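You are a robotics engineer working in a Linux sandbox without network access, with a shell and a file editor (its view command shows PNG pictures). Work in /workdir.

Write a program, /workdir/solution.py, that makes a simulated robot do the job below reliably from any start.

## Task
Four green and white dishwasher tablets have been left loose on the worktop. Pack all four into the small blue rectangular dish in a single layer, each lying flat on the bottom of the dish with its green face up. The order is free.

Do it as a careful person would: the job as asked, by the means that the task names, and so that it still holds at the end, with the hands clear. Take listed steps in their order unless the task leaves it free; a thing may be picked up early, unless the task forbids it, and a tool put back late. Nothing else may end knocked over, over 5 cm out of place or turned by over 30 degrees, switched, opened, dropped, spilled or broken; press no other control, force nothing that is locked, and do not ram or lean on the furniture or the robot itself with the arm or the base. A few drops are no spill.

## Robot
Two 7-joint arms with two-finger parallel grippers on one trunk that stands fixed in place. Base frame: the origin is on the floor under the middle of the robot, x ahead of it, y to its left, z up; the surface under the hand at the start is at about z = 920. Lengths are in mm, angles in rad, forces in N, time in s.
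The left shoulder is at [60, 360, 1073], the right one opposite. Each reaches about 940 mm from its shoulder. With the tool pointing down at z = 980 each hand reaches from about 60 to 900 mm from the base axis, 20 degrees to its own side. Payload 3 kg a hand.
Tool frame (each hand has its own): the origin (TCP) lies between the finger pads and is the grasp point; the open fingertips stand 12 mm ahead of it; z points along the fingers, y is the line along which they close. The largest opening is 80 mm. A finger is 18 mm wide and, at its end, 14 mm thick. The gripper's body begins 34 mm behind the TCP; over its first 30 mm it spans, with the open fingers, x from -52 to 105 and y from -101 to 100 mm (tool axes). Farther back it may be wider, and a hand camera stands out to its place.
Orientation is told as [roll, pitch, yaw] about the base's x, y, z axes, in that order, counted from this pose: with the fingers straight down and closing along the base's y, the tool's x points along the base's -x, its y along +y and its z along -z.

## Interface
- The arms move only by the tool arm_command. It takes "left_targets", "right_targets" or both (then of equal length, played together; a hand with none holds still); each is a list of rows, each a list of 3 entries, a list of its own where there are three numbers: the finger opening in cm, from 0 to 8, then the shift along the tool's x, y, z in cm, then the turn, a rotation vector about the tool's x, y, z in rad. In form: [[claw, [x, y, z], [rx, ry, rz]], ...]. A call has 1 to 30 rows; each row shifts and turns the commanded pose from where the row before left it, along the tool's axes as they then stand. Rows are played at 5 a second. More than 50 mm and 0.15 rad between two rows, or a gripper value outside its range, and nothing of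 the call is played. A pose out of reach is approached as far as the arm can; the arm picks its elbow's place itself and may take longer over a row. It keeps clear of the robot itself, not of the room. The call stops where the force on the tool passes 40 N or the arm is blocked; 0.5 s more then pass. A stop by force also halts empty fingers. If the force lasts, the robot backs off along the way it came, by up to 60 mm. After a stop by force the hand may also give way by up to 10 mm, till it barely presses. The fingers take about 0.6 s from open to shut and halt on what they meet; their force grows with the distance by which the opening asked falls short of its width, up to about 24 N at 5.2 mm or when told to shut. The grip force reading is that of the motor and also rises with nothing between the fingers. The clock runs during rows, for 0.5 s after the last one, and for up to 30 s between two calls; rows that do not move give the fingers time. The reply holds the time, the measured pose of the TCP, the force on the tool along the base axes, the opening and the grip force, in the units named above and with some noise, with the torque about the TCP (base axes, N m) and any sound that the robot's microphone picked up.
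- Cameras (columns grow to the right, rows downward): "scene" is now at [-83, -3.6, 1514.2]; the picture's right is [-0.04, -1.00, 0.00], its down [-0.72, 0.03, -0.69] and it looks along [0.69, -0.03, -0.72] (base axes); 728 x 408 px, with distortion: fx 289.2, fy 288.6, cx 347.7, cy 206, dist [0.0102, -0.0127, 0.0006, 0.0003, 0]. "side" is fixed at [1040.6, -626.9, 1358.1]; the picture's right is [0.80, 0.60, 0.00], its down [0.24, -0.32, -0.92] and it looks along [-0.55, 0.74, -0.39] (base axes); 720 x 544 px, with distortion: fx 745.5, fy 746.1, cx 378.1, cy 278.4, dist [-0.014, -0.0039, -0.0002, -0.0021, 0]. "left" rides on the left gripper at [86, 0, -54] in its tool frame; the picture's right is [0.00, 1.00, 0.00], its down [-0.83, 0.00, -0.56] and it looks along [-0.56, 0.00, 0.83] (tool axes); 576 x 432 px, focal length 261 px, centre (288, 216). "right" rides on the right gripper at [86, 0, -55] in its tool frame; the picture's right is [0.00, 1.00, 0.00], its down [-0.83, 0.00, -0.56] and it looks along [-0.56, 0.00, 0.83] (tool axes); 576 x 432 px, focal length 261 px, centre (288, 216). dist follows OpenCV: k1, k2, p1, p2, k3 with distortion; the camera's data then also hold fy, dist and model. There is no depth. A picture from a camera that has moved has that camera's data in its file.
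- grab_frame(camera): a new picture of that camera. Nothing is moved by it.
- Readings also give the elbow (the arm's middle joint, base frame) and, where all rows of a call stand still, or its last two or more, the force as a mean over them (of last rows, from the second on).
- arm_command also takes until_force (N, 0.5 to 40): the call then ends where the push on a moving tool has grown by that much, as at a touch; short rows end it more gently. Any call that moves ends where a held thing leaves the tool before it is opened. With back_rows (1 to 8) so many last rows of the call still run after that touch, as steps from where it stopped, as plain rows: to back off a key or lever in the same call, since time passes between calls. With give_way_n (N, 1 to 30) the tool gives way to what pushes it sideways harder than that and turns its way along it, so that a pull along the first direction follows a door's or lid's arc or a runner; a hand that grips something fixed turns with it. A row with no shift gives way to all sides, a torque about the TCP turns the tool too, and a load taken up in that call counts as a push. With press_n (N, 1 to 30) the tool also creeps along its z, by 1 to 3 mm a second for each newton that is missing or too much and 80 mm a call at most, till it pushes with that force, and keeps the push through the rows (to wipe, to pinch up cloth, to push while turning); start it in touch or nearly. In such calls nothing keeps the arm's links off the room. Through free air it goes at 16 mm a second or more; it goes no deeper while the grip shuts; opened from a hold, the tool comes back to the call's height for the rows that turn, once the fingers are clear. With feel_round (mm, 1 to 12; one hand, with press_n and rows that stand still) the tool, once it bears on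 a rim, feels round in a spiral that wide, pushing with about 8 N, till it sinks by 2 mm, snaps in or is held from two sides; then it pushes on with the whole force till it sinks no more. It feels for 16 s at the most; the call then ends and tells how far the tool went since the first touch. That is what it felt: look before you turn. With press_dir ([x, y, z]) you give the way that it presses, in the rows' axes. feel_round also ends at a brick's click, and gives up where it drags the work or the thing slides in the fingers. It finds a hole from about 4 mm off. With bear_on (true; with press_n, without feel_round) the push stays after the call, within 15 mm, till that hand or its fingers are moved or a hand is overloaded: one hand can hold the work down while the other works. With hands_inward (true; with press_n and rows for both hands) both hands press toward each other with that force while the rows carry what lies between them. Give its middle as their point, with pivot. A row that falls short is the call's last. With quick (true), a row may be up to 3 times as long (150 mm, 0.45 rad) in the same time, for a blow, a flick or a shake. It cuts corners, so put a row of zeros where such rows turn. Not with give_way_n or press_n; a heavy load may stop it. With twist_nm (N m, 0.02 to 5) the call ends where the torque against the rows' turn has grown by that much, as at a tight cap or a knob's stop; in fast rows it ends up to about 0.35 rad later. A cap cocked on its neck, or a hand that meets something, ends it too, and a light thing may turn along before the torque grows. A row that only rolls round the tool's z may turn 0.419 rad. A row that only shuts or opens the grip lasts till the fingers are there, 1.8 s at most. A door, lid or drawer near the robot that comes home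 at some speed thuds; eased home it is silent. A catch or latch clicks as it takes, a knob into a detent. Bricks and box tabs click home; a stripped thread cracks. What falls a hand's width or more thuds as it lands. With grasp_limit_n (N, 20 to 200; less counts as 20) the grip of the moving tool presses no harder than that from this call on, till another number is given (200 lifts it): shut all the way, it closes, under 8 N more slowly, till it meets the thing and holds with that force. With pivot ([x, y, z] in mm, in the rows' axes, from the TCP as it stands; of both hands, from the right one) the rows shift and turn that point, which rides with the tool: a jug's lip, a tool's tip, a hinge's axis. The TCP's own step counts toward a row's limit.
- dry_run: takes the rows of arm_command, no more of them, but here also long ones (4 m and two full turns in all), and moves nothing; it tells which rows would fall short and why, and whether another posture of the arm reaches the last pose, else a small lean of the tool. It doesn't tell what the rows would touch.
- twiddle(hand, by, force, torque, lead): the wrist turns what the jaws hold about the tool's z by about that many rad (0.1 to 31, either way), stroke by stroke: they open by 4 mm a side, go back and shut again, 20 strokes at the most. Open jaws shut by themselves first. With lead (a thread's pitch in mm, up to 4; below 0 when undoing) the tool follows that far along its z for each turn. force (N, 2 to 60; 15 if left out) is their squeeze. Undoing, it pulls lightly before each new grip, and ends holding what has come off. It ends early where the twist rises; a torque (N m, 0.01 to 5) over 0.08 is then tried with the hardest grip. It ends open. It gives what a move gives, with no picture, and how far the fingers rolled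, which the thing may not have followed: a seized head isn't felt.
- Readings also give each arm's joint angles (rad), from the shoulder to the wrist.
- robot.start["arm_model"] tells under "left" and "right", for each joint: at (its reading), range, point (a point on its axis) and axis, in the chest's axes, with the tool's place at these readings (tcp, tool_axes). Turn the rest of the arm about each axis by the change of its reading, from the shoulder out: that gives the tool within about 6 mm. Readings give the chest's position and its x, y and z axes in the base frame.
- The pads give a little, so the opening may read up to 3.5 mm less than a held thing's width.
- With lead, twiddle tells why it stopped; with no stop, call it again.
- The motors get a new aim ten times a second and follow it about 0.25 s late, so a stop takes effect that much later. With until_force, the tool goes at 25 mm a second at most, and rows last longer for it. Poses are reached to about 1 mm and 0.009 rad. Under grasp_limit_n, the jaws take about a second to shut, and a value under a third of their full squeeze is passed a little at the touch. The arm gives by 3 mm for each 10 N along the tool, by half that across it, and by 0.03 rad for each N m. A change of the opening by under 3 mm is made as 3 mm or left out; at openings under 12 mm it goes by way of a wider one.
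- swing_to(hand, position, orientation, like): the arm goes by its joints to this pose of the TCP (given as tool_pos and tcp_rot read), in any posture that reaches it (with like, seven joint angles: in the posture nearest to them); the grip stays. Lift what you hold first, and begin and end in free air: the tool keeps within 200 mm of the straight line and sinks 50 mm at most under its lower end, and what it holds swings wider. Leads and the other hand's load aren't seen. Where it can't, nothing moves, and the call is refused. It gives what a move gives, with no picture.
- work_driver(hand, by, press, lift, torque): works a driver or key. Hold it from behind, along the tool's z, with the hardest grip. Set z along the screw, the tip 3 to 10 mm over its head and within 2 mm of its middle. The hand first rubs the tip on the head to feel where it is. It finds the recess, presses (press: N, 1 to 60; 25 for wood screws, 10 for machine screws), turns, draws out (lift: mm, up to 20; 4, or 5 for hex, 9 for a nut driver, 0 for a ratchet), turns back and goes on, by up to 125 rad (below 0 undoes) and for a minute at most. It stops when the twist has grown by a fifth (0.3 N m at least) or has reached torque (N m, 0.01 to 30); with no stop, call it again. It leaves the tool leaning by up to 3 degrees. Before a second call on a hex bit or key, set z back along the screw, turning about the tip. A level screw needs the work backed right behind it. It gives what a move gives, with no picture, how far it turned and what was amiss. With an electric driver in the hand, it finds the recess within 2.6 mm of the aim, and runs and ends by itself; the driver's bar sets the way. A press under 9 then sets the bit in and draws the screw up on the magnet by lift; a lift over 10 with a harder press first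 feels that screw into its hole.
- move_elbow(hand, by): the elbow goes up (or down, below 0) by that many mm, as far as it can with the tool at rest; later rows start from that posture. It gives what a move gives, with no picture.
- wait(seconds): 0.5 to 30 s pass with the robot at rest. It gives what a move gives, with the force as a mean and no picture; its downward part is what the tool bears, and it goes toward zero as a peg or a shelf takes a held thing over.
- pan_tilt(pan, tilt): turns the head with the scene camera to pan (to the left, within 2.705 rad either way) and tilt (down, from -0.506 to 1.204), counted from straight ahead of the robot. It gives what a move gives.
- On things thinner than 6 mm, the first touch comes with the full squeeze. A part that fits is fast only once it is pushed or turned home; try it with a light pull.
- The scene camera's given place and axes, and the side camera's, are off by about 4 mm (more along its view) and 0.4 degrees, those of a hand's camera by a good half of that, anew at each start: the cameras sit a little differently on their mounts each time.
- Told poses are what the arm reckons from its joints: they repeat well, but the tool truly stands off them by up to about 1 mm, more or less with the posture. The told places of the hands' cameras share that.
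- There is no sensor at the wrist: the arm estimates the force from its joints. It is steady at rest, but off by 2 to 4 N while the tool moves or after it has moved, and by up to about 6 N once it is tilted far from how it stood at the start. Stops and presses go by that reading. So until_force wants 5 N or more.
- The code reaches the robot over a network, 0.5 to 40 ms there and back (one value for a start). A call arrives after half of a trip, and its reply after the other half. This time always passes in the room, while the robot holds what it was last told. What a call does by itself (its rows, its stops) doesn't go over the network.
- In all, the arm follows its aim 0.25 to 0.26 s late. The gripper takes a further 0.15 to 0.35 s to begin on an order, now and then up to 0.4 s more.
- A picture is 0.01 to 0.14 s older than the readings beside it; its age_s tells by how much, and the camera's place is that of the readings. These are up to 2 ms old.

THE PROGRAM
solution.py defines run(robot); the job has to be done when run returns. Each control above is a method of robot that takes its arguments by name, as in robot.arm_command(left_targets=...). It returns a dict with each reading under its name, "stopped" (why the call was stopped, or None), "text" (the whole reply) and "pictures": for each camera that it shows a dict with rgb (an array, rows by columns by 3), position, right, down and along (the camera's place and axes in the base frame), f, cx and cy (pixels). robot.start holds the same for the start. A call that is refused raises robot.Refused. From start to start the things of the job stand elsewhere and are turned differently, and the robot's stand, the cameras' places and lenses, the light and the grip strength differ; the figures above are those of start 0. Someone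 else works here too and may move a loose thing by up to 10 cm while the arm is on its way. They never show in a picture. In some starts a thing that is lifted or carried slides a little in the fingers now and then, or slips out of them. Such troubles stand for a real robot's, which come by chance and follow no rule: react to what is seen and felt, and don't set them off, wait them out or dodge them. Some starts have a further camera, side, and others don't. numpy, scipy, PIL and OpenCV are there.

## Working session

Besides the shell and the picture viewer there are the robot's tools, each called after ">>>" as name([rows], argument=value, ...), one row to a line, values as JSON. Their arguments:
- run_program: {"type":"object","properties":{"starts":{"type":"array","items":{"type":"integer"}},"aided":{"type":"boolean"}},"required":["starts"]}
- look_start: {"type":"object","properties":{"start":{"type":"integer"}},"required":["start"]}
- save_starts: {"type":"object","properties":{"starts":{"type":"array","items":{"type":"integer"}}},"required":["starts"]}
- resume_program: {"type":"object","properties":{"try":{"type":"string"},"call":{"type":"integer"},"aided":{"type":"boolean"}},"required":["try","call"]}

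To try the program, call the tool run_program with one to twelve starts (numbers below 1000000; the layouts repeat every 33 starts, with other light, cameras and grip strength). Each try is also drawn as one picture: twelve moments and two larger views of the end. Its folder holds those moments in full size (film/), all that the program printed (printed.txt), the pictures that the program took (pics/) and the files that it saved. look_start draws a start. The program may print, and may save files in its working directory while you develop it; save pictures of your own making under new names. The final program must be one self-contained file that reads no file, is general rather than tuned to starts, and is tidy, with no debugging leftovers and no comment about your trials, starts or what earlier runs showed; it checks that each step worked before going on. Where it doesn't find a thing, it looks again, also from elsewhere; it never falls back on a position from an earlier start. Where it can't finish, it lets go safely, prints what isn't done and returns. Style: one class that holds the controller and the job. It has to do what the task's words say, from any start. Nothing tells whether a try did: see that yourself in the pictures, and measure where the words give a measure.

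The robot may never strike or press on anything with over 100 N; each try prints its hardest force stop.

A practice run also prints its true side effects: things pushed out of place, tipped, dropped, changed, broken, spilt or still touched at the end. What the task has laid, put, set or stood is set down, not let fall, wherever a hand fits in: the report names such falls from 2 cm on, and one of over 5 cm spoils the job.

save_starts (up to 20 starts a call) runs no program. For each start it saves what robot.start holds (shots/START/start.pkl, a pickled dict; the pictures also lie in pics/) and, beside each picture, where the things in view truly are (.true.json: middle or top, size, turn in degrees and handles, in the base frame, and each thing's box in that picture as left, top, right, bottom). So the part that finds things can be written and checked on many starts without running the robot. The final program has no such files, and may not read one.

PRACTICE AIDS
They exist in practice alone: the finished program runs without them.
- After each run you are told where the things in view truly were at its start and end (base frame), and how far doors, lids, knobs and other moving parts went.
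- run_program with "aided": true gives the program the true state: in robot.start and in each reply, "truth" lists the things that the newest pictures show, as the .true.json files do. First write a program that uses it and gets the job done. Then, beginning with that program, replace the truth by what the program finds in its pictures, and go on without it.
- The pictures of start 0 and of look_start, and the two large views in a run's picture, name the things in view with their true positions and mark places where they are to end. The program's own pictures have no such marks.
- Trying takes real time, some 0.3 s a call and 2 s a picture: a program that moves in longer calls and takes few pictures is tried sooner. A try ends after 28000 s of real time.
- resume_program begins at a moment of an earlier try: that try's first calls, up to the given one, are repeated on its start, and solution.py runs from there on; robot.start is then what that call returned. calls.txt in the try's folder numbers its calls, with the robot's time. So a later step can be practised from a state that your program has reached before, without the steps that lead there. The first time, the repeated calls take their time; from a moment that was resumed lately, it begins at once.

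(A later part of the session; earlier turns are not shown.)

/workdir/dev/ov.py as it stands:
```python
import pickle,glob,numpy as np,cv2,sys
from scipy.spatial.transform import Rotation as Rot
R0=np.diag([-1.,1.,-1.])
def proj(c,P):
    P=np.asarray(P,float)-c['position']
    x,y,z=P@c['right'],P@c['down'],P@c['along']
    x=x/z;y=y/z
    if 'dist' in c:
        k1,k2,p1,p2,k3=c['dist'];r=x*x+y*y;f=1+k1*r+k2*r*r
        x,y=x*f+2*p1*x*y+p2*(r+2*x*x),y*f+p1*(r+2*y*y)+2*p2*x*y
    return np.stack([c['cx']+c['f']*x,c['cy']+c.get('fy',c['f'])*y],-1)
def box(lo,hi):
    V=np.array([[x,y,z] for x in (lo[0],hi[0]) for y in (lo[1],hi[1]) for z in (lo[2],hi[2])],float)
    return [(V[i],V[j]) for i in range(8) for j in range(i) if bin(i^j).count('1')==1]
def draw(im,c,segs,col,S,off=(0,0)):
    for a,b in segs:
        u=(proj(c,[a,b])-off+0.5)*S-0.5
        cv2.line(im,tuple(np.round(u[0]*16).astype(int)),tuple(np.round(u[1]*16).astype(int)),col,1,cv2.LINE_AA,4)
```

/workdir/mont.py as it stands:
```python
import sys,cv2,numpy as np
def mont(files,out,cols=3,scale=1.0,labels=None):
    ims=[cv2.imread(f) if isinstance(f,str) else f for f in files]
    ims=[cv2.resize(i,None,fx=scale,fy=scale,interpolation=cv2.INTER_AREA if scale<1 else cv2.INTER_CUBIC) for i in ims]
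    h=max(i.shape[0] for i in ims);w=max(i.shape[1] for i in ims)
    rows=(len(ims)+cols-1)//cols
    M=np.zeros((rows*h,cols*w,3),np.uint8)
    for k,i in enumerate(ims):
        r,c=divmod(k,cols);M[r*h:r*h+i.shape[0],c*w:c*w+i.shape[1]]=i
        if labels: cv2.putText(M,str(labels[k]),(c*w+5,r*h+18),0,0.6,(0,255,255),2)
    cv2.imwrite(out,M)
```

>>> run_program(starts=[0,4,7,13], aided=true)

```text
start 0: the program ran to its end; ended at 33 s after 19 calls; force stops 0; side effects: none; picture: runs/004_start0/film.png
truly, at the start (base frame, mm): dishwasher tablet middle [633.0, 173.0, 927.0], turned -18.0 degrees; tablet dish top [840.0, 33.0, 924.0], turned -89.0 degrees; dishwasher tablet middle [701.0, 64.0, 927.0], turned 107.0 degrees; dishwasher tablet middle [755.0, -73.0, 927.0], turned 179.0 degrees; dishwasher tablet middle [645.0, -211.0, 927.0], turned -41.0 degrees; coffee tin lid middle [855.0, 155.0, 988.0], turned -90.0 degrees; spoon middle [798.0, 310.0, 929.0], turned -97.0 degrees; ground coffee tin middle [855.0, 155.0, 955.0], turned -90.0 degrees; dish brush middle [800.0, -230.0, 940.0], turned -88.0 degrees; tablet dish middle [840.0, 33.0, 934.0], turned -89.0 degrees; teaspoon middle [865.0, 325.0, 927.0], turned -76.0 degrees; left hot plate heat dial middle [893.0, -90.0, 963.0], turned to 210.0 degrees (shut 210.0, open 0.0); kettle switch middle [943.0, 157.0, 958.0], turned to 0.0 degrees (shut 0.0, open 14.0); right hot plate heat dial middle [893.0, -320.0, 963.0], turned to 210.0 degrees (shut 210.0, open 0.0)
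truly, at the end (base frame, mm): dishwasher tablet middle [633.0, 173.0, 927.0], turned -18.0 degrees; tablet dish top [840.0, 33.0, 924.0], turned -89.0 degrees; dishwasher tablet middle [701.0, 64.0, 927.0], turned 107.0 degrees; dishwasher tablet middle [755.0, -73.0, 927.0], turned 179.0 degrees; dishwasher tablet middle [645.0, -211.0, 927.0], turned -41.0 degrees; spoon middle [798.0, 310.0, 929.0], turned -97.0 degrees; dish brush middle [800.0, -230.0, 940.0], turned -88.0 degrees
truly, parts that move: left hot plate heat dial turns from 210 (shut) to 0 (open) degrees: 210 at the start, 210 to 210 on the way, 210 at the end; kettle switch turns from 0 (shut) to 14 (open) degrees: 0 at the start, 0 to 0 on the way, 0 at the end; right hot plate heat dial turns from 210 (shut) to 0 (open) degrees: 210 at the start, 210 to 210 on the way, 210 at the end; kettle lid turns from 0 (shut) to 82 (open) degrees: -0 at the start, -0 to -0 on the way, -0 at the end; kitchen scale tare button slides from 0 (shut) to 2 (open) mm: -0 at the start, -0 to -0 on the way, -0 at the end
right go [ 430. -330. 1120.    0.    0.] err [-0.6  0.   0.1] [0.002 0.    0.   ] None t 1.8 F [0.3, 0.8, -2.0] w 79.9 0.1 q [ 0.14 -0.59 -0.05  2.51 -0.03  1.22  0.11]
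left go [ 7.5624e+02  8.9330e+01  1.0960e+03 -3.0000e-01  0.0000e+00] err [-0.   0.3 -0.1] [-0.002 -0.004 -0.002] None t 3.9 F [-0.4, -0.6, 0.8] w 79.9 0.1 q [ 0.3   0.7   0.12  0.97 -0.07  1.46  0.1 ]
left go [ 754.82   83.25 1096.     -1.7     0.  ] err [0.4 0.4 0.6] [-0.002 -0.004  0.   ] None t 6.8 F [0.3, 0.3, 0.5] w 79.9 0.1 q [ 0.21  0.73  0.31  0.95 -0.21  1.48 -1.24]
left go [ 8.44200e+02  1.11910e+02  1.09563e+03 -3.30000e+00 -4.20000e-01] err [0.1 0.5 0.7] [ 0.004 -0.003 -0.   ] None t 10.1 F [1.4, -1.1, -0.5] w 79.9 0.0 q [ 0.02  0.75  0.48  1.1  -0.48  0.96 -2.79]
left go [ 7.44200e+02  6.19100e+01  1.09563e+03 -3.30000e+00 -4.20000e-01] err [-0.6  0.2  0.1] [ 0.004 -0.003 -0.   ] None t 11.5 F [0.2, -0.4, 0.5] w 79.9 0.0 q [-0.    0.45  0.52  1.57 -0.47  0.8  -2.61]
left go [ 430.  330. 1120.    0.    0.] err [-0.1 -0.8 -0.9] [0.    0.002 0.   ] None t 17.4 F [0.7, -1.3, 1.0] w 79.9 0.0 q [-0.2  -0.6   0.25  2.51  0.15  1.23 -0.05]
right go [ 7.2908e+02 -2.3380e+01  1.0960e+03  3.0000e-01  0.0000e+00] err [ 0.   0.3 -0.3] [-0.002 -0.001 -0.002] None t 20.5 F [-1.6, -0.3, -2.0] w 79.9 0.1 q [ 0.39  0.73  0.14  0.94 -0.09  1.48  0.2 ]
right go [ 726.73  -19.08 1096.      1.7     0.  ] err [ 0.2 -0.4 -0.4] [-0.001 -0.004  0.   ] None t 23.5 F [-1.2, 0.8, -1.5] w 79.9 0.0 q [ 0.29  0.74  0.33  0.94 -0.22  1.49 -1.14]
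right go [ 8.24060e+02 -1.93500e+01  1.09563e+03  3.30000e+00 -4.20000e-01] err [ 0.   0.1 -0.7] [-0.001 -0.002  0.001] None t 26.8 F [-1.8, 1.2, -4.6] w 79.9 0.1 q [ 0.45  0.78 -0.02  0.97 -0.13  0.98 -2.81]
right go [ 430. -330. 1120.    0.    0.] err [-0.5 -0.2  0.3] [-0.004 -0.002 -0.002] None t 32.8 F [1.3, 1.5, -0.5] w 79.9 0.1 q [ 0.43 -0.62 -0.3   2.51 -0.18  1.24  0.25]

start 4: the program ran to its end; ended at 33 s after 19 calls; force stops 0; side effects: none; picture: runs/004_start4/film.png
truly, at the start (base frame, mm): dishwasher tablet middle [555.0, 146.0, 927.0], turned -15.0 degrees; tablet dish top [715.0, 20.0, 924.0], turned -90.0 degrees; dishwasher tablet middle [587.0, 34.0, 927.0], turned 54.0 degrees; dishwasher tablet middle [584.0, -25.0, 927.0], turned 80.0 degrees; dishwasher tablet middle [424.0, -135.0, 927.0], turned 61.0 degrees; spoon middle [698.0, 310.0, 929.0], turned -97.0 degrees; coffee tin lid middle [755.0, 155.0, 988.0], turned -90.0 degrees; teaspoon middle [765.0, 325.0, 927.0], turned -76.0 degrees; dish brush middle [700.0, -230.0, 940.0], turned -88.0 degrees; ground coffee tin middle [755.0, 155.0, 955.0], turned -90.0 degrees; mug middle [748.0, 475.0, 967.0], turned 155.0 degrees; right hot plate heat dial middle [793.0, -320.0, 963.0], turned to 210.0 degrees (shut 210.0, open 0.0); kitchen scale tare button middle [849.0, 380.0, 939.0], slid to -0.0 (shut 0.0, open 2.0); kettle switch middle [843.0, 157.0, 958.0], turned to 0.0 degrees (shut 0.0, open 14.0); kettle lid middle [941.0, 209.0, 1135.0], turned to -0.0 degrees (shut 0.0, open 82.0); left hot plate heat dial middle [793.0, -90.0, 963.0], turned to 210.0 degrees (shut 210.0, open 0.0)
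truly, at the end (base frame, mm): dishwasher tablet middle [555.0, 146.0, 927.0], turned -15.0 degrees; tablet dish top [715.0, 20.0, 924.0], turned -90.0 degrees; dishwasher tablet middle [587.0, 34.0, 927.0], turned 54.0 degrees; dishwasher tablet middle [584.0, -25.0, 927.0], turned 80.0 degrees; dishwasher tablet middle [424.0, -135.0, 927.0], turned 61.0 degrees; spoon middle [698.0, 310.0, 929.0], turned -97.0 degrees; dish brush middle [700.0, -230.0, 940.0], turned -88.0 degrees; coffee tin lid middle [755.0, 155.0, 988.0], turned -90.0 degrees; mug middle [748.0, 475.0, 967.0], turned 155.0 degrees; teaspoon middle [765.0, 325.0, 927.0], turned -76.0 degrees; right hot plate heat dial middle [793.0, -320.0, 963.0], turned to 210.0 degrees (shut 210.0, open 0.0); ground coffee tin middle [755.0, 155.0, 955.0], turned -90.0 degrees; tumbler middle [705.0, 595.0, 966.0], turned -90.0 degrees
truly, parts that move: right hot plate heat dial turns from 210 (shut) to 0 (open) degrees: 210 at the start, 210 to 210 on the way, 210 at the end; kitchen scale tare button slides from 0 (shut) to 2 (open) mm: -0 at the start, -0 to -0 on the way, -0 at the end; kettle switch turns from 0 (shut) to 14 (open) degrees: 0 at the start, 0 to 0 on the way, 0 at the end; kettle lid turns from 0 (shut) to 82 (open) degrees: -0 at the start, -0 to -0 on the way, -0 at the end; left hot plate heat dial turns from 210 (shut) to 0 (open) degrees: 210 at the start, 210 to 210 on the way, 210 at the end
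right go [ 430. -330. 1120.    0.    0.] err [ 0.   0.1 -0.3] [-0.002  0.     0.   ] None t 2.0 F [-0.5, -1.0, -1.7] w 80.0 0.1 q [ 0.08 -0.58  0.    2.51  0.    1.22  0.08]
left go [ 6.8716e+02  5.4590e+01  1.0960e+03 -3.0000e-01  0.0000e+00] err [-0.2  0.  -0.9] [ 0.003  0.002 -0.002] None t 4.1 F [0.0, 0.6, -0.2] w 80.0 0.1 q [ 0.28  0.48  0.23  1.34 -0.11  1.33  0.21]
left go [ 693.92   44.72 1096.     -1.7     0.  ] err [ 0.5 -0.1  0.6] [ 0.005 -0.001 -0.002] None t 7.1 F [-0.2, -0.6, 0.8] w 80.0 0.0 q [ 0.16  0.55  0.42  1.27 -0.22  1.37 -1.13]
left go [ 7.19200e+02  9.89100e+01  1.09563e+03 -3.30000e+00 -4.20000e-01] err [-0.5  0.7  0.4] [-0.002 -0.002  0.002] None t 10.4 F [0.0, -0.9, 0.2] w 80.0 0.0 q [-0.16  0.34  0.61  1.76 -0.43  0.73 -2.64]
left go [ 6.19200e+02  4.89100e+01  1.09563e+03 -3.30000e+00 -4.20000e-01] err [-0.4  0.3  0.6] [-0.002 -0.004  0.004] None t 11.8 F [0.3, -1.0, -0.8] w 80.0 0.1 q [-0.13  0.1   0.68  2.03 -0.35  0.66 -2.53]
left go [ 430.  330. 1120.    0.    0.] err [-0.2 -0.1  0.3] [ 0.002 -0.003  0.003] None t 17.8 F [0.4, -0.9, -0.7] w 80.0 0.1 q [-0.46 -0.66  0.45  2.5   0.28  1.26 -0.17]
right go [6.8716e+02 5.4100e+00 1.0960e+03 3.0000e-01 0.0000e+00] err [-0.5  0.5 -0.7] [-0.003  0.001 -0.002] None t 20.9 F [-0.4, 0.1, -0.7] w 80.0 0.1 q [ 0.37  0.61  0.24  1.15 -0.14  1.4   0.3 ]
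right go [ 703.58   19.19 1096.      1.7     0.  ] err [ 0.1 -0.3 -0.1] [-0.002 -0.002  0.   ] None t 23.8 F [-0.9, 1.2, -0.8] w 80.0 0.1 q [ 0.3   0.74  0.43  0.95 -0.29  1.49 -1.06]
right go [ 7.29200e+02 -1.89100e+01  1.09563e+03  3.30000e+00 -4.20000e-01] err [-0.3  0.1  0.4] [ 0.    -0.003  0.   ] None t 27.2 F [0.3, 0.9, 0.2] w 80.0 0.1 q [ 0.    0.49  0.61  1.53 -0.56  0.85 -2.5 ]
right go [ 430. -330. 1120.    0.    0.] err [-0.4  0.4 -0.5] [ 0.002 -0.003  0.   ] None t 33.1 F [-0.6, 1.8, 0.0] w 80.0 0.1 q [-0.25 -0.61  0.29  2.51  0.18  1.23 -0.08]

start 7: the program ran to its end; ended at 36 s after 19 calls; force stops 0; side effects: none; picture: runs/004_start7/film.png
truly, at the start (base frame, mm): dishwasher tablet middle [684.0, 325.0, 927.0], turned -165.0 degrees; tablet dish top [785.0, 83.0, 924.0], turned 87.0 degrees; dishwasher tablet middle [666.0, 124.0, 927.0], turned 10.0 degrees; dishwasher tablet middle [574.0, 52.0, 927.0], turned 153.0 degrees; dishwasher tablet middle [521.0, -12.0, 927.0], turned -150.0 degrees; dish brush middle [750.0, -180.0, 940.0], turned -88.0 degrees; left hot plate heat dial middle [843.0, -40.0, 963.0], turned to 210.0 degrees (shut 210.0, open 0.0); tablet dish middle [785.0, 83.0, 934.0], turned 87.0 degrees; right hot plate heat dial middle [843.0, -270.0, 963.0], turned to 210.0 degrees (shut 210.0, open 0.0); spoon middle [748.0, 360.0, 929.0], turned -97.0 degrees; coffee tin lid middle [805.0, 205.0, 988.0], turned -90.0 degrees; mug middle [798.0, 525.0, 967.0], turned 155.0 degrees; ground coffee tin middle [805.0, 205.0, 955.0], turned -90.0 degrees; hot plate middle [985.0, -155.0, 962.0], turned -90.0 degrees; teaspoon middle [815.0, 375.0, 927.0], turned -76.0 degrees; store cupboard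 drawer middle [714.0, -132.0, 723.0], slid to 0.0 (shut 0.0, open 585.0)
truly, at the end (base frame, mm): dishwasher tablet middle [684.0, 325.0, 927.0], turned -165.0 degrees; tablet dish top [785.0, 83.0, 924.0], turned 87.0 degrees; dishwasher tablet middle [666.0, 124.0, 927.0], turned 10.0 degrees; dishwasher tablet middle [574.0, 52.0, 927.0], turned 153.0 degrees; dishwasher tablet middle [521.0, -12.0, 927.0], turned -150.0 degrees; spoon middle [748.0, 360.0, 929.0], turned -97.0 degrees; dish brush middle [750.0, -180.0, 940.0], turned -88.0 degrees; coffee tin lid middle [805.0, 205.0, 988.0], turned -90.0 degrees; ground coffee tin middle [805.0, 205.0, 955.0], turned -90.0 degrees; teaspoon middle [815.0, 375.0, 927.0], turned -76.0 degrees; right hot plate heat dial middle [843.0, -270.0, 963.0], turned to 210.0 degrees (shut 210.0, open 0.0)
truly, parts that move: left hot plate heat dial turns from 210 (shut) to 0 (open) degrees: 210 at the start, 210 to 210 on the way, 210 at the end; right hot plate heat dial turns from 210 (shut) to 0 (open) degrees: 210 at the start, 210 to 210 on the way, 210 at the end; store cupboard drawer slides from 0 (shut) to 585 (open) mm: 0 at the start, 0 to 0 on the way, 0 at the end; kettle switch turns from 0 (shut) to 14 (open) degrees: 0 at the start, 0 to 0 on the way, 0 at the end; kettle lid turns from 0 (shut) to 82 (open) degrees: -0 at the start, -0 to -0 on the way, -0 at the end
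right go [ 430. -330. 1120.    0.    0.] err [-0.5  0.3 -0.7] [0. 0. 0.] None t 2.5 F [0.7, -0.3, 0.3] w 80.0 0.1 q [ 0.18 -0.59 -0.09  2.51 -0.05  1.22  0.13]
left go [ 7.5716e+02  1.1759e+02  1.0960e+03 -3.0000e-01  0.0000e+00] err [-0.6 -0.2 -0.4] [ 0.002 -0.001  0.003] None t 5.4 F [0.8, 1.8, 2.0] w 80.0 0.1 q [ 0.25  0.66  0.15  1.05 -0.09  1.44  0.08]
left go [ 763.92  107.72 1096.     -1.7     0.  ] err [ 0.2 -0.   0.2] [ 0.004 -0.001 -0.003] None t 8.3 F [0.7, -0.2, -0.1] w 80.0 0.0 q [ 0.16  0.74  0.34  0.94 -0.23  1.49 -1.27]
left go [ 7.89200e+02  1.61910e+02  1.09563e+03 -3.30000e+00 -4.20000e-01] err [ 0.1 -0.   0.1] [-0.    -0.001 -0.   ] None t 11.7 F [0.9, -0.6, 0.5] w 80.0 0.1 q [-0.18  0.49  0.56  1.54 -0.42  0.79 -2.79]
left go [ 6.89200e+02  1.11910e+02  1.09563e+03 -3.30000e+00 -4.20000e-01] err [-0.   0.2 -0.2] [-0.    -0.002  0.002] None t 13.0 F [2.3, 0.2, 1.7] w 80.0 0.0 q [-0.2   0.22  0.62  1.9  -0.36  0.68 -2.68]
left go [ 430.  330. 1120.    0.    0.] err [-0.3  0.   0.1] [0.    0.002 0.   ] None t 18.9 F [0.1, -0.2, 0.6] w 80.0 0.2 q [-0.4  -0.64  0.41  2.5   0.25  1.25 -0.15]
right go [6.9582e+02 3.0720e+01 1.0960e+03 3.0000e-01 0.0000e+00] err [-0.3  0.6 -0.9] [ 0.001 -0.002 -0.   ] None t 22.0 F [0.5, -1.3, -2.0] w 80.0 0.1 q [ 0.47  0.71  0.15  0.97 -0.1   1.47  0.29]
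right go [ 694.65   33.   1096.      1.7     0.  ] err [-0.3  0.6 -0.4] [0. 0. 0.] None t 25.0 F [-0.1, 0.2, -0.7] w 80.0 0.1 q [ 0.36  0.73  0.34  0.96 -0.23  1.48 -1.06]
right go [ 7.93940e+02  4.12100e+01  1.09563e+03  3.30000e+00 -4.20000e-01] err [-0.8 -0.  -0.2] [ 0.    -0.003 -0.003] None t 29.9 F [-0.3, -0.6, -0.3] w 80.0 0.1 q [ 0.59  0.79 -0.11  0.96 -0.08  1.   -2.74]
right go [ 430. -330. 1120.    0.    0.] err [-0.4  0.6 -1.4] [ 0.005 -0.001  0.   ] None t 36.0 F [1.4, 0.0, -1.4] w 80.0 0.1 q [ 0.53 -0.64 -0.38  2.51 -0.23  1.24  0.29]

start 13: the program ran to its end; ended at 34 s after 19 calls; force stops 0; side effects: none; picture: runs/004_start13/film.png
truly, at the start (base frame, mm): dishwasher tablet middle [635.0, 222.0, 927.0], turned 115.0 degrees; tablet dish top [770.0, 61.0, 924.0], turned -109.0 degrees; dishwasher tablet middle [646.0, 21.0, 927.0], turned -84.0 degrees; dishwasher tablet middle [640.0, -56.0, 927.0], turned 23.0 degrees; dishwasher tablet middle [485.0, -98.0, 927.0], turned 68.0 degrees; dish brush middle [750.0, -180.0, 940.0], turned -88.0 degrees; right hot plate heat dial middle [843.0, -270.0, 963.0], turned to 210.0 degrees (shut 210.0, open 0.0); left hot plate heat dial middle [843.0, -40.0, 963.0], turned to 210.0 degrees (shut 210.0, open 0.0); spoon middle [748.0, 360.0, 929.0], turned -97.0 degrees; coffee tin lid middle [805.0, 205.0, 988.0], turned -90.0 degrees; ground coffee tin middle [805.0, 205.0, 955.0], turned -90.0 degrees; tablet dish middle [770.0, 61.0, 934.0], turned -109.0 degrees; hot plate middle [985.0, -155.0, 962.0], turned -90.0 degrees; store cupboard drawer middle [714.0, -132.0, 723.0], slid to 0.0 (shut 0.0, open 585.0); teaspoon middle [815.0, 375.0, 927.0], turned -76.0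 degrees
truly, at the end (base frame, mm): dishwasher tablet middle [635.0, 222.0, 927.0], turned 115.0 degrees; tablet dish top [770.0, 61.0, 924.0], turned -109.0 degrees; dishwasher tablet middle [646.0, 21.0, 927.0], turned -84.0 degrees; dishwasher tablet middle [640.0, -56.0, 927.0], turned 23.0 degrees; dishwasher tablet middle [485.0, -98.0, 927.0], turned 68.0 degrees; spoon middle [748.0, 360.0, 929.0], turned -97.0 degrees; dish brush middle [750.0, -180.0, 940.0], turned -88.0 degrees; coffee tin lid middle [805.0, 205.0, 988.0], turned -90.0 degrees; ground coffee tin middle [805.0, 205.0, 955.0], turned -90.0 degrees; teaspoon middle [815.0, 375.0, 927.0], turned -76.0 degrees; right hot plate heat dial middle [843.0, -270.0, 963.0], turned to 210.0 degrees (shut 210.0, open 0.0)
truly, parts that move: right hot plate heat dial turns from 210 (shut) to 0 (open) degrees: 210 at the start, 210 to 210 on the way, 210 at the end; left hot plate heat dial turns from 210 (shut) to 0 (open) degrees: 210 at the start, 210 to 210 on the way, 210 at the end; store cupboard drawer slides from 0 (shut) to 585 (open) mm: 0 at the start, 0 to 0 on the way, 0 at the end; kettle switch turns from 0 (shut) to 14 (open) degrees: 0 at the start, 0 to 0 on the way, 0 at the end; kettle lid turns from 0 (shut) to 82 (open) degrees: -0 at the start, -0 to -0 on the way, -0 at the end
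right go [ 430. -330. 1120.    0.    0.] err [ 0.2  0.3 -0.1] [-0.    -0.002 -0.002] None t 1.8 F [0.6, -1.2, 0.8] w 80.0 0.0 q [ 0.06 -0.58  0.02  2.51  0.01  1.22  0.07]
left go [ 7.4216e+02  9.5590e+01  1.0960e+03 -3.0000e-01  0.0000e+00] err [ 0.  -0.1 -0.4] [-0.     0.002  0.   ] None t 4.5 F [-1.3, 2.4, 0.3] w 80.0 0.0 q [ 0.23  0.63  0.22  1.1  -0.13  1.42  0.13]
left go [ 748.92   85.72 1096.     -1.7     0.  ] err [-0.1  0.4 -0.3] [0.002 0.002 0.002] None t 7.5 F [-2.6, 0.4, -0.7] w 80.0 0.0 q [ 0.14  0.71  0.4   1.01 -0.26  1.47 -1.21]
left go [ 7.74200e+02  1.39910e+02  1.09563e+03 -3.30000e+00 -4.20000e-01] err [-0.8  0.4  0.3] [-0.002 -0.003 -0.001] None t 10.8 F [-0.5, 1.8, -1.9] w 80.0 0.1 q [-0.2   0.47  0.62  1.58 -0.47  0.78 -2.73]
left go [ 6.74200e+02  8.99100e+01  1.09563e+03 -3.30000e+00 -4.20000e-01] err [-0.9  0.2 -0.6] [-0.002 -0.003 -0.001] None t 12.2 F [-2.5, 1.1, 0.2] w 80.0 0.1 q [-0.22  0.22  0.69  1.92 -0.39  0.68 -2.61]
left go [ 430.  330. 1120.    0.    0.] err [-0.5  0.1  0.3] [0. 0. 0.] None t 18.2 F [-1.4, 2.6, -0.3] w 80.0 0.1 q [-0.46 -0.66  0.45  2.5   0.29  1.26 -0.18]
right go [7.035e+02 2.338e+01 1.096e+03 3.000e-01 0.000e+00] err [-0.2  0.9 -1.2] [-0.003  0.003  0.002] None t 21.4 F [2.5, -1.3, -2.2] w 80.0 0.0 q [ 0.4   0.74  0.25  0.92 -0.17  1.5   0.3 ]
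right go [ 699.5    24.54 1096.      1.7     0.  ] err [0.3 0.6 0.2] [-0.004 -0.001  0.002] None t 24.3 F [1.7, -0.3, 0.2] w 80.0 0.1 q [ 0.3   0.75  0.44  0.95 -0.3   1.5  -1.04]
right go [ 7.84200e+02  2.20900e+01  1.09563e+03  3.30000e+00 -4.20000e-01] err [0.4 0.3 0.1] [-0.001  0.003 -0.002] None t 27.7 F [-0.4, 1.8, 0.1] w 80.0 0.0 q [ 0.18  0.76  0.54  1.09 -0.61  1.03 -2.54]
right go [ 430. -330. 1120.    0.    0.] err [-0.9  0.5 -0.5] [ 0.     0.004 -0.001] None t 33.7 F [1.7, -1.2, -0.6] w 80.0 0.0 q [-0.18 -0.6   0.23  2.51  0.14  1.23 -0.04]
```

```bash
cd /workdir; python3 -c "
from mont import mont
import glob,pickle
o=[]
for s in (4,13):
  for f in sorted(glob.glob(f'runs/004_start{s}/snap*.pkl')):
    r=pickle.load(open(f,'rb'));o.append(list(r['pictures'].values())[0]['rgb'][...,::-1])
mont([o[i] for i in (0,2,3,4,7,8,9,11,12,14,16,17)],'/tmp/a.png',4,0.8)
"
```

```text
(no output)
```

View /tmp/a.png

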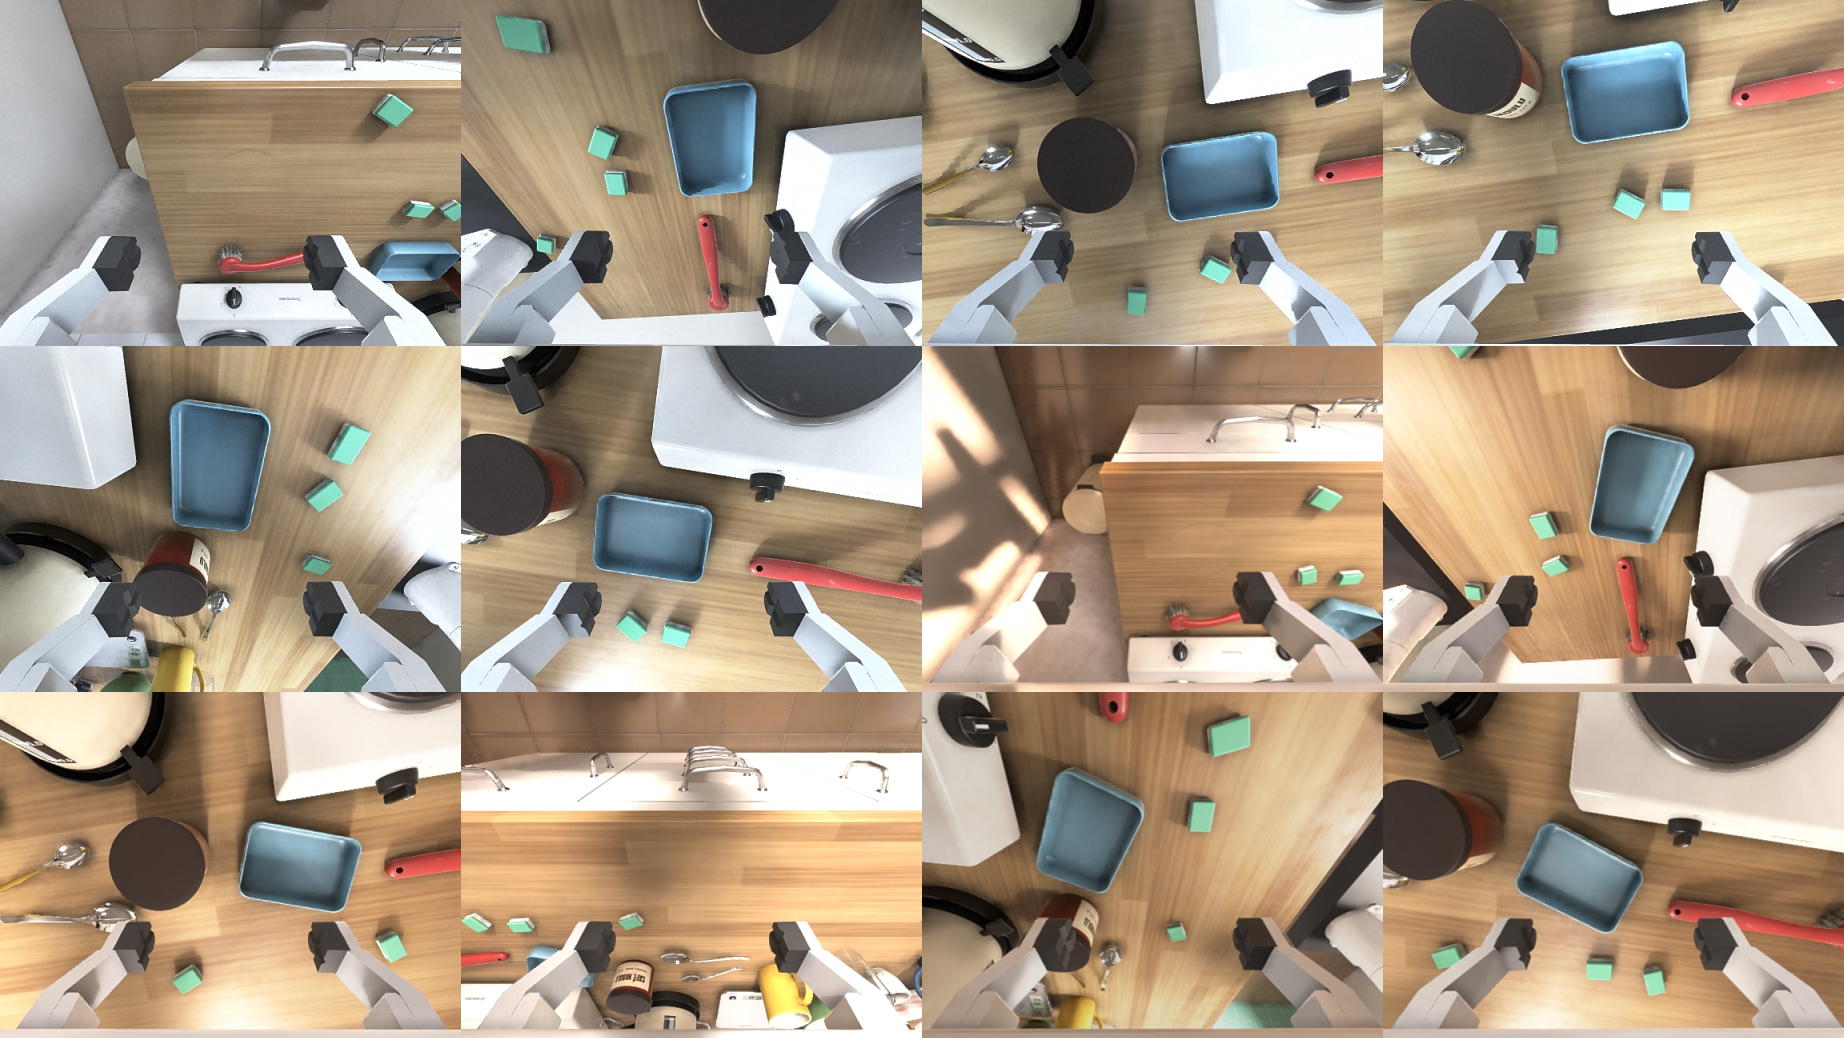

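```bash
cd /workdir; python3 - <<'E'
import sys;sys.path.insert(0,'dev')
from ov import *
from mont import mont
def rr(hl,hw,r,z,n=6):
    P=[]
    for k,(a,b) in enumerate(((1,1),(-1,1),(-1,-1),(1,-1))):
        for t in np.linspace(0,np.pi/2,n)+k*np.pi/2: P.append([a*(hl-r)+r*np.cos(t),b*(hw-r)+r*np.sin(t),z])
    return np.array(P)
o=[]
r=pickle.load(open('runs/004_start4/snap004_left.pkl','rb'));c=r['pictures']['left']
u=proj(c,[[715,20,940]])[0].astype(int);S=4;off=u-[100,75]
im=cv2.resize(c['rgb'][off[1]:off[1]+150,off[0]:off[0]+200,::-1],None,fx=S,fy=S,interpolation=cv2.INTER_CUBIC);o.append(im.copy())
for P,col in((rr(45,65,14,948),(0,0,255)),(rr(42,62,11,924),(0,255,255))):
    P=P+[715,20,0];draw(im,c,list(zip(P,np.roll(P,1,0))),col,S,off)
o.append(im)
r=pickle.load(open('runs/003_start0/snap008_left.pkl','rb'));c=r['pictures']['left']
o.append(cv2.resize(c['rgb'][40:190,10:210,::-1],None,fx=S,fy=S,interpolation=cv2.INTER_CUBIC))
o.append(cv2.resize(c['rgb'][140:290,190:390,::-1],None,fx=S,fy=S,interpolation=cv2.INTER_CUBIC))
mont(o,'/tmp/a.png',2,0.8)
E
```

```text
(no output)
```

View /tmp/a.png

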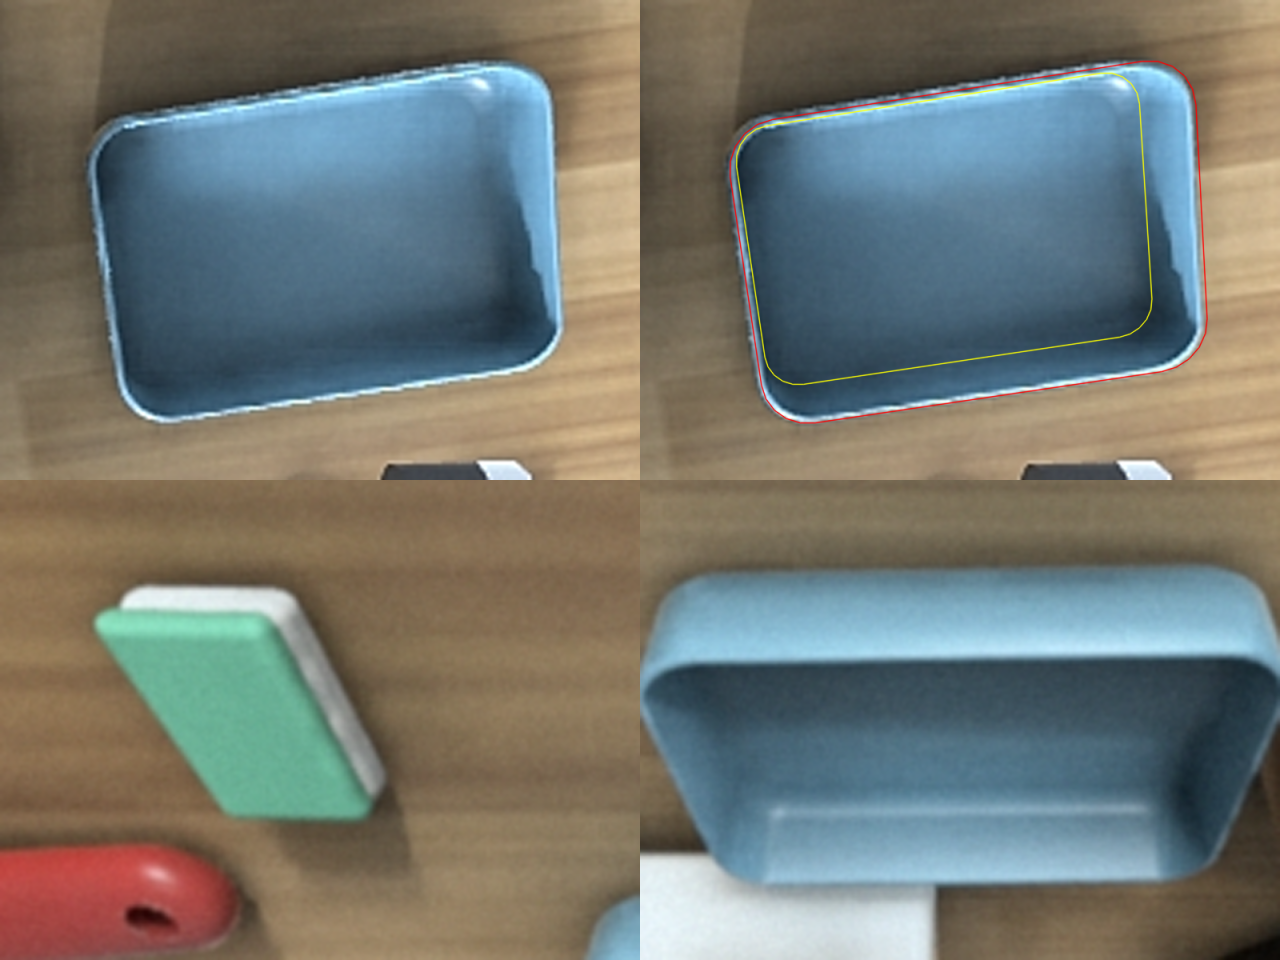

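```bash
cd /workdir; cat > dev/shape.py <<'E'
"""Fit shape parameters and mount errors with known object places."""
import sys;sys.path.insert(0,'dev')
from ov import *
from scipy.optimize import least_squares
def ring(hl,hw,r,z,n):
    t=np.linspace(0,np.pi/2,n)
    q=np.c_[hl-r+r*np.cos(t),hw-r+r*np.sin(t)]
    q=np.vstack([q,q[::-1]*[-1,1],-q,q[::-1]*[1,-1]])
    return np.c_[q,np.full(len(q),z)]
def gap(pts,corners):
    h=corners[cv2.convexHull(corners.astype(np.float32),returnPoints=False)[:,0]]
    e=np.roll(h,-1,0)-h;n=e[:,::-1]*[1,-1]/np.linalg.norm(e,axis=1)[:,None]
    return (pts@n.T-(h*n).sum(1)).max(1)
def scores(rgb):
    im=cv2.GaussianBlur(rgb.astype(np.float32),(0,0),0.8)
    r,g,b=im[...,0],im[...,1],im[...,2];v=im.max(2)+15
    return np.minimum(g-r,3*(g-b))/v-0.13,np.minimum(b-r,4*(b-g)+0.05*v)/v-0.06
def contour(sc,u):
    n,lab=cv2.connectedComponents((sc>0).astype(np.uint8));k=lab[int(u[1]),int(u[0])]
    if k==0: return None
    m=cv2.dilate((lab==k).astype(np.uint8),np.ones((3,3)))
    big=cv2.resize(np.where(m,sc,np.minimum(sc,-.01)),None,fx=4,fy=4,interpolation=cv2.INTER_LINEAR)>0
    c=max(cv2.findContours(big.astype(np.uint8),0,cv2.CHAIN_APPROX_NONE)[0],key=len)[:,0]
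    c=(c+.5)/4-.5;c=c[::max(1,len(c)//70)]
    ok=(c[:,0]>3)&(c[:,0]<572)&(c[:,1]>3)&((c[:,1]<285)|((abs(c[:,0]-288)<85)&(c[:,1]<410)))
    return c[ok] if ok.mean()>.9 else None
obs=[];P0=[];T0=[]
runs=sorted(glob.glob('runs/004_start*'))
for ri,run in enumerate(runs):
    ids={}
    for f in sorted(glob.glob(run+'/snap*.pkl')):
        r=pickle.load(open(f,'rb'));(h,c),=r['pictures'].items();sg,sb=scores(c['rgb'])
        for t in r['truth']:
            if 'tablet' not in t['name'] or 'centre' not in t: continue
            d=t['name']=='tablet dish';u=proj(c,[[*t['centre'][:2],933]])[0]
            if not(0<u[0]<575 and 0<u[1]<431) or np.linalg.norm(c['position']-t['centre'])>400: continue
            pts=contour(sb if d else sg,u)
            if pts is None: continue
            k=tuple(t['centre'])
            if k not in ids: ids[k]=len(P0);P0.append([*k[:2],np.radians(t['yaw'])])
            obs.append((ri*2+(h=='right'),ids[k],d,c,pts))
P0=np.array(P0);nc=2*len(runs);print(len(obs),len(P0))
def res(x,det=False):
    s=x[:9];M=x[9:9+6*nc].reshape(nc,6);P=x[9+6*nc:].reshape(-1,3)
    dish=np.vstack([ring(65+s[0],45+s[0],s[1],947.3,6),ring(65+s[0],45+s[0],s[1],920+s[2],6),ring(65+s[0]-s[3],45+s[0]-s[3],s[1]-s[3],920,6)])
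    g=s[4];r=s[5]
    tab=np.vstack([ring(17.5+g-s[6],12.5+g-s[6],max(r-s[6],.1),933,3),ring(17.5+g,12.5+g,r,933-s[6],3),ring(17.5+g,12.5+g,r,920+s[7],3)])
    out=[];Q=[Rot.from_rotvec(m[3:]/200).as_matrix() for m in M]
    for ci,oi,d,c,pts in obs:
        p=P[oi];co,si=np.cos(p[2]),np.sin(p[2]);m=dish if d else tab
        X=m@np.array([[co,si,0],[-si,co,0],[0,0,1]])+[p[0],p[1],0]
        A=np.array([c['right'],c['down'],c['along']])
        Y=((X-c['position'])@A.T-M[ci,:3])@Q[ci].T
        out.append(gap(pts,Y[:,:2]/Y[:,2:]*c['f']+[287.5,215.5])/ (1 if det else 4))
    if det: return out
    return np.concatenate(out+[M.ravel()/3*.25,((P-P0)*[.5,.5,30]).ravel(),[s[8]]])
x0=np.r_[0,14,5,4,0,2.5,1,8,0,np.zeros(6*nc),P0.ravel()]
R=least_squares(res,x0,loss='soft_l1',f_scale=.25,max_nfev=15)
x=R.x;np.set_printoptions(precision=2,suppress=True)
print(x[:9]);print(x[9:9+6*nc].reshape(nc,6));print((x[9+6*nc:].reshape(-1,3)-P0).T*[[1],[1],[57]])
o=res(x,True)
for ci in range(nc): print(ci,[np.round([np.mean(v),np.std(v)],2) for v in [np.concatenate([a for a,b in zip(o,obs) if b[0]==ci and b[2]==d]) for d in(0,1)]])
E
time python3 dev/shape.py
```

```text
80 19
[-0.03 14.85 17.04  3.02 -0.13  3.21  1.48  9.44  0.  ]
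[[-1.08 -1.98  1.5   0.15  0.08 -1.51]
 [ 2.1  -0.17 -6.35 -0.39  2.54  0.1 ]
 [-1.05  0.84 -4.89 -0.12 -0.28  0.32]
 [ 0.31  4.53 -2.91 -0.16  0.46  0.21]
 [-0.2   1.33  0.16 -0.4   0.17  0.47]
 [ 3.97  0.15  4.73 -1.01  0.22 -0.71]
 [-2.21 -1.85 -1.04  1.1   0.14 -0.8 ]
 [ 2.31 -2.54 -2.11  0.99  2.67 -1.96]]
[[ 0.21 -0.99 -0.06  1.7  -0.11  0.13  0.02  0.89 -0.79 -0.54  0.01  0.01
  -0.77 -0.23  0.29 -0.26 -0.16 -0.29 -0.68]
 [-0.44 -0.14 -0.95 -0.74  2.3  -0.17 -0.79  0.29  1.28 -2.78  0.4   0.58
   0.3   0.2  -0.1  -0.03  0.19  0.97  1.59]
 [-0.29 -0.35  0.31  0.2   0.12  0.19 -0.49  0.02  0.13  0.12  0.    0.33
  -0.05  0.16 -0.08 -0.1   0.09  0.02 -0.21]]
0 [array([0.18, 0.43]), array([0.31, 2.09])]
1 [array([-0.06,  0.48]), array([-0.42,  1.57])]
2 [array([-0.31,  0.33]), array([-0.43,  1.03])]
3 [array([-0.24,  0.39]), array([-0.53,  1.2 ])]
4 [array([0.23, 0.55]), array([0.32, 0.61])]
5 [array([0.23, 0.29]), array([0.04, 0.8 ])]
6 [array([-0.03,  0.37]), array([0.2 , 0.84])]
7 [array([-0.06,  0.42]), array([0.3 , 1.31])]
real	0m6.125s
user	0m7.667s
sys	0m0.240s
```

```bash
cd /workdir; cat >> dev/shape.py <<'E'
from mont import mont
ims=[]
for a,b in sorted([(a,b) for a,b in zip(o,obs) if b[2]],key=lambda t:-np.std(t[0]))[:18:2]:
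    pts=b[4];c=pts.mean(0).astype(int);off=np.maximum(c-[100,85],0);S=3
    im=cv2.resize(b[3]['rgb'][off[1]:off[1]+170,off[0]:off[0]+200,::-1],None,fx=S,fy=S,interpolation=cv2.INTER_CUBIC)
    for p,e in zip(pts,a): cv2.circle(im,tuple(((p-off+.5)*S).astype(int)),2,(0,255,0) if abs(e)<1 else (0,0,255) if e>0 else (0,255,255),-1)
    ims.append(im)
mont(ims,'/tmp/a.png',3,0.9)
E
python3 dev/shape.py >/dev/null
```

```text
(no output)
```

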